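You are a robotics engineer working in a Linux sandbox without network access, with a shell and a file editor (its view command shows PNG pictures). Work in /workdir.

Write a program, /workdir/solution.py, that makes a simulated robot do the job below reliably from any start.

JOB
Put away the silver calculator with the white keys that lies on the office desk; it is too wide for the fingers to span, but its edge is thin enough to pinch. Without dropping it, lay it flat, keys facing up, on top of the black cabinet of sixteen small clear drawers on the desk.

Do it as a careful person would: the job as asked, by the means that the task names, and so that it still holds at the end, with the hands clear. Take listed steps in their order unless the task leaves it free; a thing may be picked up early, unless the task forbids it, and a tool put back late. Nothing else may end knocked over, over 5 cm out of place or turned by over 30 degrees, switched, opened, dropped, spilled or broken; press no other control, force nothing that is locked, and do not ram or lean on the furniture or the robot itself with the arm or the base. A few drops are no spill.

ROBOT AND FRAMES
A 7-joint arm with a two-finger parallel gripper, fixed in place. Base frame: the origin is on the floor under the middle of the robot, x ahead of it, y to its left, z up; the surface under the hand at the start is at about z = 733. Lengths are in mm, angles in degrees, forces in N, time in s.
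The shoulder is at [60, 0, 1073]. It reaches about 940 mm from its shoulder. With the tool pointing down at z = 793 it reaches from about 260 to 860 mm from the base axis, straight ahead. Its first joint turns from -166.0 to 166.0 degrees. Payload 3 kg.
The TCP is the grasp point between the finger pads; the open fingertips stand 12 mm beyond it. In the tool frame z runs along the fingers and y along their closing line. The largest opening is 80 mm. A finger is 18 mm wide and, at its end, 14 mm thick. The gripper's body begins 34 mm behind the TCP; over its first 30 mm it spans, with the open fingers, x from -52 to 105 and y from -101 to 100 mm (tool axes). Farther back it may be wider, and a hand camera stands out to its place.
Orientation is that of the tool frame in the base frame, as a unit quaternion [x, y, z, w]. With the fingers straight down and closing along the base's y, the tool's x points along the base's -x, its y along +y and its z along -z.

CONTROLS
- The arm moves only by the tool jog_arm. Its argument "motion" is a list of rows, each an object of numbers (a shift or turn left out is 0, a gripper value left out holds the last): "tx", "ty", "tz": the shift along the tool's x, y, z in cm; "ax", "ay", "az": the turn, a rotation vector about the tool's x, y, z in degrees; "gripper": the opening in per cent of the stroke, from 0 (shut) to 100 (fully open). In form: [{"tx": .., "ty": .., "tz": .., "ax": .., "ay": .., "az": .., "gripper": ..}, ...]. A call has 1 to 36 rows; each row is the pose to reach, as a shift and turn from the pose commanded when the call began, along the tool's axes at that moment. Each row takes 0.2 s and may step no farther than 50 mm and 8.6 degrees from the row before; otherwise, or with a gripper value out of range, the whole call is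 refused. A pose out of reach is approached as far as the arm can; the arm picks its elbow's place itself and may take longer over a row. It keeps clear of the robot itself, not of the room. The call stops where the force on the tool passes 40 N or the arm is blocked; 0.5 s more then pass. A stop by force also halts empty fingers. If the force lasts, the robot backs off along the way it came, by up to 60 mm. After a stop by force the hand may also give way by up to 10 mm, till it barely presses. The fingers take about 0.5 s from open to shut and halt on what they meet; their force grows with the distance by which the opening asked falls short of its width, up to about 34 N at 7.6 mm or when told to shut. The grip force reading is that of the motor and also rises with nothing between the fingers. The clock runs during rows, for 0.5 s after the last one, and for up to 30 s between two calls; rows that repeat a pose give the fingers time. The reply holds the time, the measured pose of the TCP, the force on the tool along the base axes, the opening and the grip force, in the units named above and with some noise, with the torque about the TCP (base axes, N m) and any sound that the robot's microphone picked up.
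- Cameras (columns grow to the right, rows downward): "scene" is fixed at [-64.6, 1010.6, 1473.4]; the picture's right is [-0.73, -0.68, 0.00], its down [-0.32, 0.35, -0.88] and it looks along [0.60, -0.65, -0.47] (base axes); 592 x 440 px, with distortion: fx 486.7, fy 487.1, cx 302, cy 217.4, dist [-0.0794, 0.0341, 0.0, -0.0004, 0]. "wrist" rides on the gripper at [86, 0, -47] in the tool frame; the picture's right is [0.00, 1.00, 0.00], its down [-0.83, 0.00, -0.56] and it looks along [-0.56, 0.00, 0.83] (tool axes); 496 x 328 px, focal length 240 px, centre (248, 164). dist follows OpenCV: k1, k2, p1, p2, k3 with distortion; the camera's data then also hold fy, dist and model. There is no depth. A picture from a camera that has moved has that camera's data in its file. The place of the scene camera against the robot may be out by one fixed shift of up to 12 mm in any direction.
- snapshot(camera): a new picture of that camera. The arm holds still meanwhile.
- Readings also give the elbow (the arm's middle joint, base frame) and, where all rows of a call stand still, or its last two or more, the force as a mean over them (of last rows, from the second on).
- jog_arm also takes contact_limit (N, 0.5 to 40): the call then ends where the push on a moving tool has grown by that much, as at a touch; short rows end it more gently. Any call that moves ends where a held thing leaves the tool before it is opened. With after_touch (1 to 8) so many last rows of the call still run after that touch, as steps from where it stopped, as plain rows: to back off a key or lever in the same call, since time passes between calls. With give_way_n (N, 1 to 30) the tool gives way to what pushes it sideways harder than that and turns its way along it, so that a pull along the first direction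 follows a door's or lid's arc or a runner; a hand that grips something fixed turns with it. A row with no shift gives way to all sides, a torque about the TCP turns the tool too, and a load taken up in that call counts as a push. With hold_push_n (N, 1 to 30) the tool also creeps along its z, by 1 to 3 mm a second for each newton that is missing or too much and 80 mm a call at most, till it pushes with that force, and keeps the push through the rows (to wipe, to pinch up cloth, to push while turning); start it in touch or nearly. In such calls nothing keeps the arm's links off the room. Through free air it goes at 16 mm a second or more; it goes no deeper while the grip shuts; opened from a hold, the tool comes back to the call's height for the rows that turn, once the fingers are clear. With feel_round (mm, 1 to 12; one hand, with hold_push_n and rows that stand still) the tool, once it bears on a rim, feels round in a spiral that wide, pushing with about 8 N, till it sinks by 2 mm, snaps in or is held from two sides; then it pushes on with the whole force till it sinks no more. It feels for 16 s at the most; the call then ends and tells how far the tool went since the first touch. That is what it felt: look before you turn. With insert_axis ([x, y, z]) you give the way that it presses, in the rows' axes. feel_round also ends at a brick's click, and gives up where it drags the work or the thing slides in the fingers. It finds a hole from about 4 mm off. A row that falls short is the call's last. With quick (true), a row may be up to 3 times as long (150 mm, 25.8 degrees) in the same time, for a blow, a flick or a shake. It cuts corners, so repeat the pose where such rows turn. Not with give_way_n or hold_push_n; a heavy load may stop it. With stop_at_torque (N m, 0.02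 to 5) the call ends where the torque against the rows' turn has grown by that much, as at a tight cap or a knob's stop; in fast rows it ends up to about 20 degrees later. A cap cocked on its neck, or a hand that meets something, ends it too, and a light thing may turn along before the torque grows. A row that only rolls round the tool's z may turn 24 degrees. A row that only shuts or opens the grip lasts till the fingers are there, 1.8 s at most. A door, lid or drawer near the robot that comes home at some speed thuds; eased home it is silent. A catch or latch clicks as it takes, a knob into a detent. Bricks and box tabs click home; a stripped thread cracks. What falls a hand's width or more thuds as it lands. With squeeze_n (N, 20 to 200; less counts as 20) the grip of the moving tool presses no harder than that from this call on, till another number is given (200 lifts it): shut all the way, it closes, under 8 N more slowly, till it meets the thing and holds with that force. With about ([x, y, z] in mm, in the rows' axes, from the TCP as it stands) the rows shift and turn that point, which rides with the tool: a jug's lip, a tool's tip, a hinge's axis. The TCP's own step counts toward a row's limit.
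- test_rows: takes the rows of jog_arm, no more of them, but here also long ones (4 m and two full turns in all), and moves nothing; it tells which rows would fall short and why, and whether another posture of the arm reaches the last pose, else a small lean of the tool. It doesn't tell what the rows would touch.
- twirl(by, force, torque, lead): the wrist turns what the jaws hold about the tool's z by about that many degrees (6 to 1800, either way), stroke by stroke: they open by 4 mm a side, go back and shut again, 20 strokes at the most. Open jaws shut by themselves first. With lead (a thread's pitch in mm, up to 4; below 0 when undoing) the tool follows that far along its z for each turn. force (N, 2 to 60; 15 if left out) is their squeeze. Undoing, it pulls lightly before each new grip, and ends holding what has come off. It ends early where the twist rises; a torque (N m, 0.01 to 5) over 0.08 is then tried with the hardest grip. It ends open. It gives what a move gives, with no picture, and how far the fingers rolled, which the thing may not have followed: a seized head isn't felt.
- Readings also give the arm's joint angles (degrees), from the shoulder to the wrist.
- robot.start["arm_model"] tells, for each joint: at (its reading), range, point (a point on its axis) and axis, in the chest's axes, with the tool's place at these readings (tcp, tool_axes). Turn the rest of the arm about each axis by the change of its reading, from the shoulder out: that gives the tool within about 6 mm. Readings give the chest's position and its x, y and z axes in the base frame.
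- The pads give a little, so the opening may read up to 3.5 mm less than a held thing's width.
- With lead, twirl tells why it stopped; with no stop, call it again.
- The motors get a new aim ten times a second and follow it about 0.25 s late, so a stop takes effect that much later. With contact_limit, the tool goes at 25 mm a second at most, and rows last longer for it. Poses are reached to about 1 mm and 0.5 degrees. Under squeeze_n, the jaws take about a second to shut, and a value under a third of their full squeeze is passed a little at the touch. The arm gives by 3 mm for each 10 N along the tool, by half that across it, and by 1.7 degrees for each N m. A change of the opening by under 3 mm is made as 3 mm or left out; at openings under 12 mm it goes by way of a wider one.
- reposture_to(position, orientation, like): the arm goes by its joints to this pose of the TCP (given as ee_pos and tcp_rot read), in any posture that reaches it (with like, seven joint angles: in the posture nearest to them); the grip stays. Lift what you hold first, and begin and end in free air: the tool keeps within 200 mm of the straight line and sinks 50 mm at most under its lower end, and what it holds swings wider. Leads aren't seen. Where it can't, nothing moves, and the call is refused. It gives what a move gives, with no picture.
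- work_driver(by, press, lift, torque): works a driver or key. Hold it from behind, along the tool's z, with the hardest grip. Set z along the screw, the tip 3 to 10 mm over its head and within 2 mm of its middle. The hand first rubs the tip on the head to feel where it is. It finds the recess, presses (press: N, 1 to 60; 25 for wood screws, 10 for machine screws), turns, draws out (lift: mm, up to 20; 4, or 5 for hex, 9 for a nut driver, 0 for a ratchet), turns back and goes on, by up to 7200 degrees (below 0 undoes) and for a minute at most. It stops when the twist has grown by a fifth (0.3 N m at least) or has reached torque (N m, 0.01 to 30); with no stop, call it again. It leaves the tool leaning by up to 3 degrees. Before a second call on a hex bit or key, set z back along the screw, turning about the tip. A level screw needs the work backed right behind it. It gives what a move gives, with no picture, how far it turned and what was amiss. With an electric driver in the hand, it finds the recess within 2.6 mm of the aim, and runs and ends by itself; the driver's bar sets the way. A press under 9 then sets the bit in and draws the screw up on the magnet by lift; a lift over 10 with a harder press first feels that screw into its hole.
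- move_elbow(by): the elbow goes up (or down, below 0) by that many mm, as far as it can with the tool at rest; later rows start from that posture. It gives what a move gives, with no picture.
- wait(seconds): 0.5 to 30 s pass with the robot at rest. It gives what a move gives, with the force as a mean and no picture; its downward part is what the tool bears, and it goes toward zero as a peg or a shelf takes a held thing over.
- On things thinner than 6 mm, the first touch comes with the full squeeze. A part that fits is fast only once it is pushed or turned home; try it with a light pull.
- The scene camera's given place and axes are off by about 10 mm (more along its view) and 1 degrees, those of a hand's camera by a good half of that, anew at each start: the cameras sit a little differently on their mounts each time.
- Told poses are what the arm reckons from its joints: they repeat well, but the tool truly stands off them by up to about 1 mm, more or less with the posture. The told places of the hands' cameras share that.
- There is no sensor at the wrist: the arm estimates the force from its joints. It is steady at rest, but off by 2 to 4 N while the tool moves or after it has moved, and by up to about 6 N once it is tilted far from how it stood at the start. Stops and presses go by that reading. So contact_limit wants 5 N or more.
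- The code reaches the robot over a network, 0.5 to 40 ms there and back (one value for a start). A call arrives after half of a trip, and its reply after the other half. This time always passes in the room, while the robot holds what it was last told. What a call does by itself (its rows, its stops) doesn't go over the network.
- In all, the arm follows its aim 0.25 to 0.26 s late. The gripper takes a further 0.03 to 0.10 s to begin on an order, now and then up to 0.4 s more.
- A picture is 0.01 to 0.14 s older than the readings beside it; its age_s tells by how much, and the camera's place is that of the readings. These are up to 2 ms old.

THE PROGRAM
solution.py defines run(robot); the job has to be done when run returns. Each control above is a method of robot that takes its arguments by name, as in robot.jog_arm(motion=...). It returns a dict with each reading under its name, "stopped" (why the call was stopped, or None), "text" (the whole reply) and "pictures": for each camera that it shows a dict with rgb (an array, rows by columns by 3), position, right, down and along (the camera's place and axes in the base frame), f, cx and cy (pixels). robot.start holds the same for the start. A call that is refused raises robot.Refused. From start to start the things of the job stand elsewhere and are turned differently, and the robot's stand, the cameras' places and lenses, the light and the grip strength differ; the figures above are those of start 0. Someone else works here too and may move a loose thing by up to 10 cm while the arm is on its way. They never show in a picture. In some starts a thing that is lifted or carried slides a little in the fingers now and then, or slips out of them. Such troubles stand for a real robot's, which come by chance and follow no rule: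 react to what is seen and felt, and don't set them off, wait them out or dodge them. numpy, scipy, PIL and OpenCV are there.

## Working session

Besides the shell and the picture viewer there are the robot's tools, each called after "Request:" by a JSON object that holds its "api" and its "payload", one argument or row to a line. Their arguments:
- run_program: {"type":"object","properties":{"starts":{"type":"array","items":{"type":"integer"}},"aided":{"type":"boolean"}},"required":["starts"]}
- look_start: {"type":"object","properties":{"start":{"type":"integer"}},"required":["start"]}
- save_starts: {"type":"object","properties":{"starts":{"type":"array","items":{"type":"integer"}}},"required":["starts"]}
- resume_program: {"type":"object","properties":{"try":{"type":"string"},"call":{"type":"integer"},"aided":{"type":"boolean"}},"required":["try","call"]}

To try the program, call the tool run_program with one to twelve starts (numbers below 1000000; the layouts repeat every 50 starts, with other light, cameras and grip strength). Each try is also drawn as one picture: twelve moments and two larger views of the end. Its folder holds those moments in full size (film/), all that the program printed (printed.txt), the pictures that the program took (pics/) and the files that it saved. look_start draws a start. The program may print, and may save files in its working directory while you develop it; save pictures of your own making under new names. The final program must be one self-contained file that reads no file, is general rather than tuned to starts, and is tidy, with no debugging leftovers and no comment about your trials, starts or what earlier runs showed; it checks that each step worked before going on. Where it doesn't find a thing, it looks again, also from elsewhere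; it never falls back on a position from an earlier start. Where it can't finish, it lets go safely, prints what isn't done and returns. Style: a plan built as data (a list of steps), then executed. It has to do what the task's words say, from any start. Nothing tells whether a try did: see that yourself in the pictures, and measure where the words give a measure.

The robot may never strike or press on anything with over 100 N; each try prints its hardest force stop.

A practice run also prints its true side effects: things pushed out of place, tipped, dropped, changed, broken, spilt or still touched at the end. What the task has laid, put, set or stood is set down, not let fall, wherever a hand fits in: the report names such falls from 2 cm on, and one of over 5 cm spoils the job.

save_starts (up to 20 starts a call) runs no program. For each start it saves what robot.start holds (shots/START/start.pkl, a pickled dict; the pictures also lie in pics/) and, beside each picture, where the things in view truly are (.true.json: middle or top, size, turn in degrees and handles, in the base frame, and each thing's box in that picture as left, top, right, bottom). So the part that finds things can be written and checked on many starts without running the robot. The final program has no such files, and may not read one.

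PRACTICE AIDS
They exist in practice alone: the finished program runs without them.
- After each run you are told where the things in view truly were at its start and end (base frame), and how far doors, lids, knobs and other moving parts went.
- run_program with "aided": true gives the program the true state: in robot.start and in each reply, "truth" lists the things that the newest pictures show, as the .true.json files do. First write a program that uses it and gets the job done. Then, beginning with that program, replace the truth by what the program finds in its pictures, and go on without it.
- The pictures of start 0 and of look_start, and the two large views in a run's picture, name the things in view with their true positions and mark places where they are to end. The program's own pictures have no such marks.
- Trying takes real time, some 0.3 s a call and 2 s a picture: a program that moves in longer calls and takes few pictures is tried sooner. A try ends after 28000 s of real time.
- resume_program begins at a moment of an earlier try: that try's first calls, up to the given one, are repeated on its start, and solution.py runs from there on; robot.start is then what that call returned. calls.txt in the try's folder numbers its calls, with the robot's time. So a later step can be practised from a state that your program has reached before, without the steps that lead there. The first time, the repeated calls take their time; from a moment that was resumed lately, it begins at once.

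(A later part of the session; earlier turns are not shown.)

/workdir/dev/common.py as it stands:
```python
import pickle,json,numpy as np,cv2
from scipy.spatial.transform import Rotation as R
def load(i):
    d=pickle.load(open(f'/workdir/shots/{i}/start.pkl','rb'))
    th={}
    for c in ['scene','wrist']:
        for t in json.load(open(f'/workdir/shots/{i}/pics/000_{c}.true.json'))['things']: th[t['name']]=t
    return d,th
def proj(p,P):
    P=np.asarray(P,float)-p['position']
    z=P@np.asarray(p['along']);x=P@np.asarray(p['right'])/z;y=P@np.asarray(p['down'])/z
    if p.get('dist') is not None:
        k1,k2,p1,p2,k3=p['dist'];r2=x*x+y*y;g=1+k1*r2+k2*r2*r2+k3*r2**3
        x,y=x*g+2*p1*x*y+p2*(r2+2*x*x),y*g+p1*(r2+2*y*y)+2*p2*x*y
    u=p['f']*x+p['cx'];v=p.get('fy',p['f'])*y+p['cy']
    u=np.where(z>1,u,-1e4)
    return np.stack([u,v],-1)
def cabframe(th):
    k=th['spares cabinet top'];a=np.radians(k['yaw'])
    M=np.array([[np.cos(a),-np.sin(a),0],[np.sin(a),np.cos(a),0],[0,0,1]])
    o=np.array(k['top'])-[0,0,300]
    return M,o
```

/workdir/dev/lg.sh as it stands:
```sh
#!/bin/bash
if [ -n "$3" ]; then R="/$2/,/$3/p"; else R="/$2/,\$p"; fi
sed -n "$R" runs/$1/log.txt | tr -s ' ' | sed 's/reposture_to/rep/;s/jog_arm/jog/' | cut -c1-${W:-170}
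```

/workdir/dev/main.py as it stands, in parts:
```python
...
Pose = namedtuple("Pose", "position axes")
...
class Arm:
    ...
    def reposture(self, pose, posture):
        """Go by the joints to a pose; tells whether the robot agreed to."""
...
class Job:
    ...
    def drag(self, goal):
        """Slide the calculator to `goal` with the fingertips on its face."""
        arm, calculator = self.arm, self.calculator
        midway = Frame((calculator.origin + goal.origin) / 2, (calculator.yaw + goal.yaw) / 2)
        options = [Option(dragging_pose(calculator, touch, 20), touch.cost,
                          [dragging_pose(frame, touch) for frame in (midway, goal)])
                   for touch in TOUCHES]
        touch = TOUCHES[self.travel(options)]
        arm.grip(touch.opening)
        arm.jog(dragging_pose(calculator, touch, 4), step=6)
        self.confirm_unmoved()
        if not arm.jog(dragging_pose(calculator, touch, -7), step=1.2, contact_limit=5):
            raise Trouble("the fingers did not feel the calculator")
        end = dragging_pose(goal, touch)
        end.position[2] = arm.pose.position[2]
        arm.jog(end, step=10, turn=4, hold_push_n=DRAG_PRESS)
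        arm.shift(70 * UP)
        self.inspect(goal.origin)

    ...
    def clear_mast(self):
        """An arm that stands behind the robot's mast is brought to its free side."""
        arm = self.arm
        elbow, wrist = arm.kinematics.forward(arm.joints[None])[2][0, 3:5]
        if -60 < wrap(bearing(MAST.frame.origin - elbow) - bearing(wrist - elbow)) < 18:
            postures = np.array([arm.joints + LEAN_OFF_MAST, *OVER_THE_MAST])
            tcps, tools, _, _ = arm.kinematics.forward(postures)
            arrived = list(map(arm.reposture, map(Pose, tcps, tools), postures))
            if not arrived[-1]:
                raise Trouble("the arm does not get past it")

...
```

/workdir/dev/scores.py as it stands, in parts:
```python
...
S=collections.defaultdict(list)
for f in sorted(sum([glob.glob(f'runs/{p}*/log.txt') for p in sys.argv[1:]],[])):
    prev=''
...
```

```bash
cd /workdir && cat dev/main.py dev/wrap.py > solution.py; cp dev/main.py dev/main_v8.py; for s in 12 56 72 105 122 129 262; do echo == $s; W=150 dev/lg.sh 026_start$s '> get clear' | grep -v "^>"; done; timeout 550 python3 dev/sim.py "list(range(0,35))+list(range(100,135))+list(range(1000,1040))" | cut -c1-260
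```

```text
== 12
 rep 1.7 [-478.2, 240.4, 1123.5] F [-0.7, 1.8, -0.9] op 80.1 0.0 q [ 35 -39 97 90 39 98 101] 
 rep 3.7 [-507.5, 31.3, 1518.1] F [0.6, -1.9, 0.4] op 80.1 0.0 q [ 55 -35 80 45 20 100 90] 
 rep 6.8 [86.4, 71.4, 1820.4] F [1.3, -2.7, 4.2] op 80.1 0.1 q [ 70 -29 0 31 0 99 60] 
 rep 9.8 [268.7, 447.3, 1249.5] F [-1.0, 1.0, 0.5] op 80.1 0.1 q [ 68 -15 -3 110 -1 80 0] 
 match cab 0.93 [ 52.3 897. 723.7] 1.8
 cab err [ 2.5 -6.1 -0.7] -0.2
== 56
 rep 1.6 [-396.2, 274.4, 1129.5] F [1.9, 2.6, -1.0] op 80.2 0.0 q [ 45 -39 84 103 32 94 94] 
 rep 4.0 [-507.6, 31.0, 1517.6] F [2.6, 0.1, -0.2] op 80.2 0.1 q [ 55 -36 79 45 21 100 90] 
 rep 7.0 [86.0, 71.8, 1820.2] F [3.9, 1.4, 2.8] op 80.2 0.1 q [ 70 -30 0 33 0 98 60] 
 rep 9.9 [268.6, 447.4, 1250.0] F [1.4, -0.7, -0.7] op 80.2 0.1 q [ 68 -15 -2 110 -1 80 1] 
 match cab 0.93 [185.8 877. 735.6] -5.5
 cab err [ 3.7 -4.7 -4.6] 0.5
== 72
 rep 2.3 [-443.3, 282.9, 1050.7] F [-0.7, 1.0, 2.2] op 80.0 0.1 q [ 31 -45 98 98 44 94 93] 
 rep 5.2 [-508.2, 31.0, 1517.1] F [0.2, 0.8, -0.9] op 80.0 0.1 q [ 54 -35 80 44 20 100 90] 
 rep 8.2 [85.9, 70.5, 1819.9] F [-0.6, 1.4, -1.5] op 80.0 0.0 q [ 71 -29 0 31 -1 100 60] 
 rep 11.1 [268.4, 447.3, 1249.3] F [-0.4, 0.7, 2.3] op 80.0 0.1 q [ 66 -15 -1 110 0 80 0] 
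 match cab 0.91 [ 72.1 893.3 708.6] 0.2
 cab err [-10.1 -7.3 17.4] 1.2
== 105
 rep 1.6 [-397.1, 237.0, 1139.2] F [1.0, 0.8, 0.2] op 80.0 0.1 q [ 55 -37 80 106 29 92 99] 
 rep 4.0 [-507.6, 30.5, 1518.0] F [-0.3, 0.1, 1.5] op 80.0 0.1 q [ 54 -36 79 44 21 100 90] 
 rep 7.0 [86.2, 71.6, 1820.1] F [1.3, 2.9, 1.2] op 80.0 0.0 q [ 70 -29 0 32 0 99 60] 
 rep 10.0 [268.3, 446.7, 1249.7] F [-0.2, 0.5, 1.3] op 80.0 0.1 q [ 68 -15 -3 110 0 80 0] 
 match cab 0.92 [ 51.1 881.5 734.4] 2.2
 cab err [-0.2 -3.5 5.6] 0.2
== 122
 rep 1.7 [-402.2, 229.0, 1135.9] F [-0.5, -0.1, -0.1] op 80.0 0.1 q [ 56 -37 80 106 30 92 99] 
 rep 4.1 [-507.4, 30.6, 1517.9] F [0.2, 2.1, 1.7] op 80.0 0.1 q [ 54 -36 80 44 21 101 90] 
 rep 7.2 [86.2, 70.9, 1819.9] F [2.2, 1.3, 4.8] op 80.0 0.1 q [ 71 -29 0 32 -2 99 60] 
 rep 10.2 [268.6, 446.6, 1250.0] F [-0.3, 1.2, 0.1] op 80.0 0.1 q [ 67 -15 -2 110 0 80 0] 
 match cab 0.88 [ 52.1 883.6 728.5] -1.3
 cab err [ 9.8 2.7 -7.5] -0.3
== 129
 rep 1.6 [-364.0, 298.6, 1179.7] F [-1.1, 0.0, 0.3] op 80.0 0.0 q [ 44 -38 79 99 30 100 91] 
 rep 3.8 [-508.4, 31.0, 1517.5] F [-2.0, 1.8, -0.3] op 80.0 0.1 q [ 54 -37 76 45 24 100 88] 
 rep 6.9 [86.1, 71.2, 1820.0] F [-2.5, 0.8, -0.5] op 80.0 0.2 q [ 71 -28 1 30 -2 100 60] 
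 rep 9.8 [268.2, 446.8, 1249.3] F [0.2, 0.2, -0.5] op 80.0 0.1 q [ 67 -15 -2 110 0 80 0] 
 match cab 0.91 [124.9 891.8 720.4] -3.2
 cab err [ 8.7 -10.3 9.6] -1.2
== 262
 rep 2.3 [-402.8, 269.8, 1136.6] F [1.3, 0.4, 2.4] op 80.0 0.1 q [ 46 -37 85 102 32 94 96] 
 rep 5.4 [-507.9, 31.2, 1517.0] F [0.6, 1.6, 0.9] op 80.0 0.2 q [ 54 -36 78 45 22 100 89] 
 rep 8.4 [86.1, 72.0, 1819.6] F [-1.5, 1.7, 0.6] op 80.0 0.1 q [ 70 -28 0 31 0 100 60] 
 rep 11.3 [268.7, 447.0, 1249.2] F [-2.4, -0.1, 3.7] op 80.0 0.0 q [ 68 -15 -2 110 0 80 0] 
 match cab 0.92 [ 57. 884. 727.9] 1.4
 cab err [-1.9 7. 0.1] -0.6
110 done 110
ok  7 sh[ -48. -839.] 87 b[ 260. -530.] 90 p0 land 24 n3 room(7, 'calibrate') own(70, 'calibrate') {} 3s 
ok  25 sh[  46. -874.] 4 b[ 260. -530.] 90 p0 land 24 n3 room(62, 'carry') own(42, 'line_up') {'short:line_up[144  15 -71 162  50  19 117]': 1} 3s 
ok  127 sh[  13. -848.] 50 b[ 260. -530.] 90 p0 land 24 n3 room(42, 'calibrate') own(50, 'set_down') {'short:line_up[ -30   -1   40  167    5   13 -207]': 1} 3s 
ok  1004 sh[  68. -895.] 141 b[ 260. -530.] 90 p0 land 15 n3 room(9, 'line_up') own(105, 'push_over_edge') {} 3s 
ok  1005 sh[-225. -877.] 139 b[ 195. -610.] 90 p0 land 0 n3 room(42, 'line_up') own(59, 'pinch') {'short:push_home[ -87   65   58   30  -45   72 -193]': 1} 3s 
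ok  1012 sh[  30. -859.] 139 b[ 260. -530.] 90 p0 land 20 n3 room(65, 'push_home') own(102, 'push_over_edge') {'short:line_up[-19  11 -47 163  44  12 117]': 1} 3s 
ok  1024 sh[ 159. -901.] 94 b[ 260. -390.] 90 p0 land 0 n4 room(65, 'push_home') own(174, 'measure_cabinet') {'short:push_home[  15   57   -3   30   -4   67 -161]': 1} 4s 
ok  1035 sh[ -32. -793.] 92 b[ 260. -530.] 90 p0 land 24 n3 room(66, 'carry') own(61, 'push_over_edge') {'short:line_up[-116    1   67  167   -9    9 -207]': 1} 3s 
```

View /workdir/runs/026_start72/film.png

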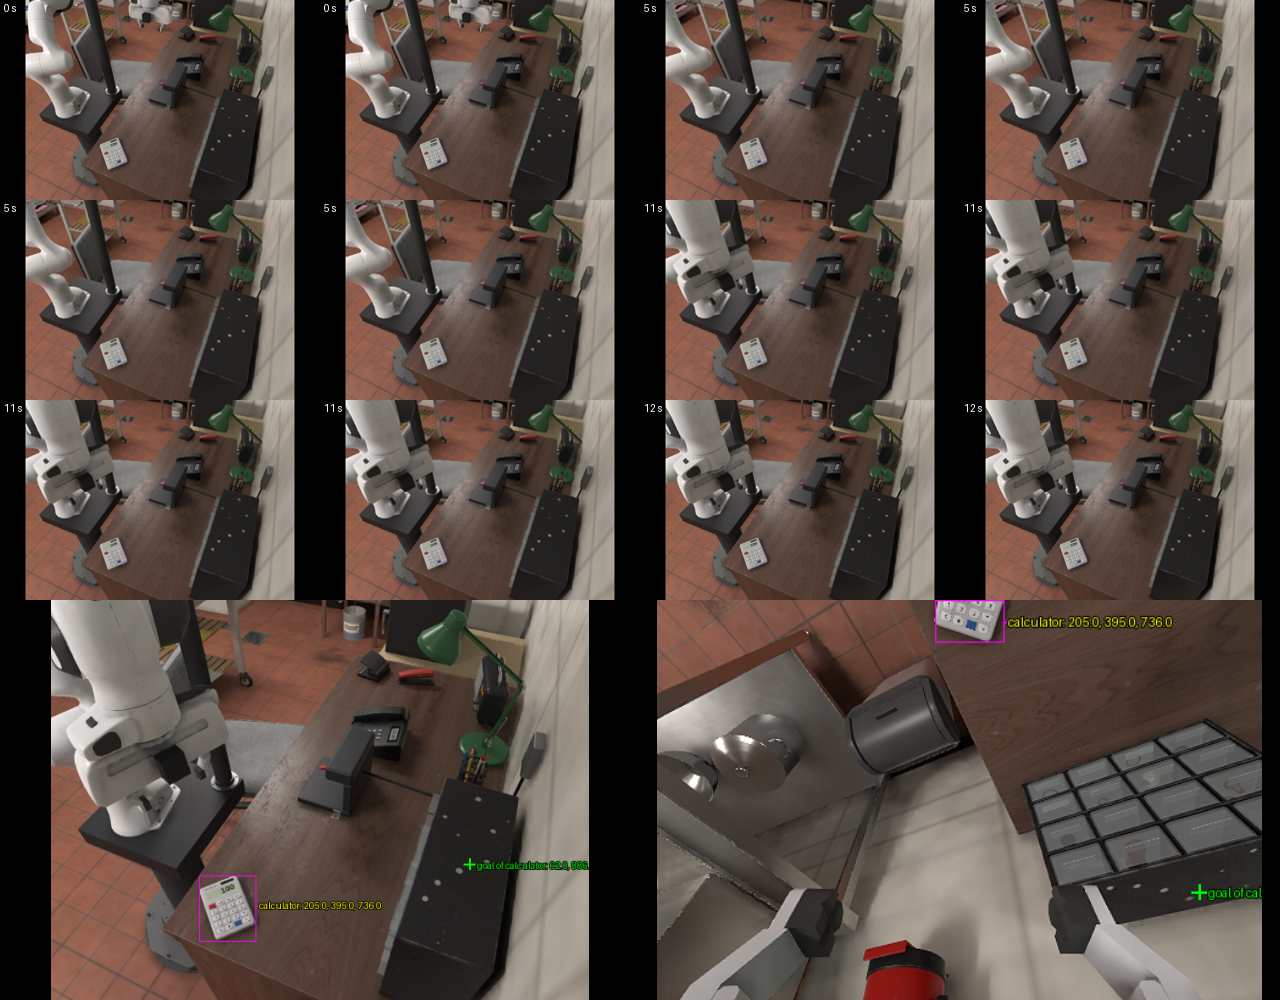

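```bash
cd /workdir && grep -B3 -A3 "passed its limit" runs/02[23]_*/log.txt runs/01[5-7]_*/log.txt | tr -s ' ' | sed 's/runs\///;s/\/log.txt//;s/jog_arm/jog/' | cut -c1-290
```

```text
023_start127- jog 47.0 [359.7, 350.8, 788.8] F [1.1, 0.7, -0.3] op 52.1 0.1 q [ 33 21 14 143 -16 17 -124] 
023_start127- jog 48.1 [360.7, 351.1, 772.4] F [0.0, -0.3, -1.1] op 52.1 0.1 q [ 34 24 12 142 -18 15 -122] 
023_start127- match calc 0.50 [394.1 353.6 738.6] 94.8
023_start127: jog 50.7 [360.7, 350.7, 769.0] F [0.1, -0.2, -0.1] op 52.1 0.2 q [ 34 24 12 142 -18 15 -122] stopped in row 6: the force on the tool passed its limit at 40 N (the readings are from after the stop); the commanded pose is now the measured one 
023_start127- jog 57.4 [394.4, 49.1, 768.9] F [0.7, 2.2, 11.3] op 51.8 0.0 q [ -12 16 9 161 -43 3 -180] 
023_start127- jog 60.0 [394.3, 48.5, 835.7] F [-0.6, -0.9, -1.1] op 52.1 0.0 q [ -93 31 86 162 -65 34 -167] 
023_start127- reposture_to 65.3 [422.7, 68.8, 918.2] F [0.7, -1.7, -0.8] op 52.1 0.0 q [-89 27 99 145 -28 64 23] 
--
023_start69- jog 48.6 [366.5, -202.1, 765.2] F [0.1, 1.1, 1.2] op 52.0 0.3 q [ -58 19 15 156 -43 7 -131] 
023_start69- match calc 0.46 [ 389.9 -228.4 730.8] 38.6
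023_start69- jog 51.4 [367.3, -202.1, 761.0] F [-0.1, 0.9, 3.1] op 52.0 0.0 q [ -57 20 14 156 -44 7 -130] stopped in row 6: the force on the tool changed by as much as was asked; the commanded pose now lies on the row's line, as far along as the tool got 
023_start69: jog 52.1 [367.1, -201.6, 761.4] F [-0.2, 0.2, 1.1] op 52.0 0.2 q [ -57 20 14 156 -44 7 -130] stopped in row 2: the force on the tool passed its limit at 40 N (the readings are from after the stop); the commanded pose is now the measured one 
023_start69- jog 53.2 [367.2, -201.7, 830.6] F [0.0, 0.3, 1.0] op 52.0 0.1 q [ -79 4 43 162 -9 16 -157] 
023_start69- reposture_to 57.9 [493.6, -124.8, 909.9] F [-1.1, 1.5, 1.2] op 52.0 0.1 q [-59 12 44 131 -9 61 6] 
023_start69- match calc 0.85 [ 388.5 -228.9 730.8] 39.2
--
017_start34- jog 43.0 [507.7, 145.8, 783.0] F [0.5, -0.6, 1.0] op 52.1 0.1 q [ 23 22 -4 142 5 16 19] 
017_start34- jog 44.1 [507.0, 145.9, 766.8] F [0.7, -0.6, 1.1] op 52.1 0.1 q [ 23 25 -3 141 6 14 18] 
017_start34- match calc 0.88 [475. 148.1 732.8] -94.2
017_start34: jog 46.5 [506.7, 146.1, 763.7] F [-0.2, -2.0, 1.0] op 52.1 0.1 q [ 22 25 -3 141 6 14 18] stopped in row 4: the force on the tool passed its limit at 40 N (the readings are from after the stop); the commanded pose is now the measured one 
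017_start34- jog 51.5 [497.8, -65.9, 763.2] F [0.7, 2.3, 12.4] op 52.1 0.0 q [ -6 23 -2 146 4 10 -10] 
017_start34- jog 52.7 [496.3, -67.1, 828.9] F [0.4, -1.6, 0.8] op 52.1 0.0 q [ -4 11 -4 148 2 20 -8] 
017_start34- reposture_to 54.5 [462.3, -67.9, 912.1] F [0.1, -0.5, 0.6] op 52.1 0.1 q [ -4 2 -5 140 0 58 0] 
```

```bash
cd /workdir && python3 - <<'EOF'
s=open('dev/main.py').read()
def rep(a,b):
    global s
    assert s.count(a)==1,a
    s=s.replace(a,b)
rep("step=1.2, contact_limit=5","step=0.6, contact_limit=5")
rep('''            arrived = list(map(arm.reposture, map(Pose, tcps, tools), postures))
            if not arrived[-1]:
''','''            arrived = [arm.reposture(Pose(tcp, tool), posture)
                       for tcp, tool, posture in zip(tcps, tools, postures)]
            if not arrived[-1]:    # a posture on the way may be refused and left out
''')
open('dev/main.py','w').write(s)
EOF
cat dev/main.py dev/wrap.py > solution.py
```

```text
(no output)
```

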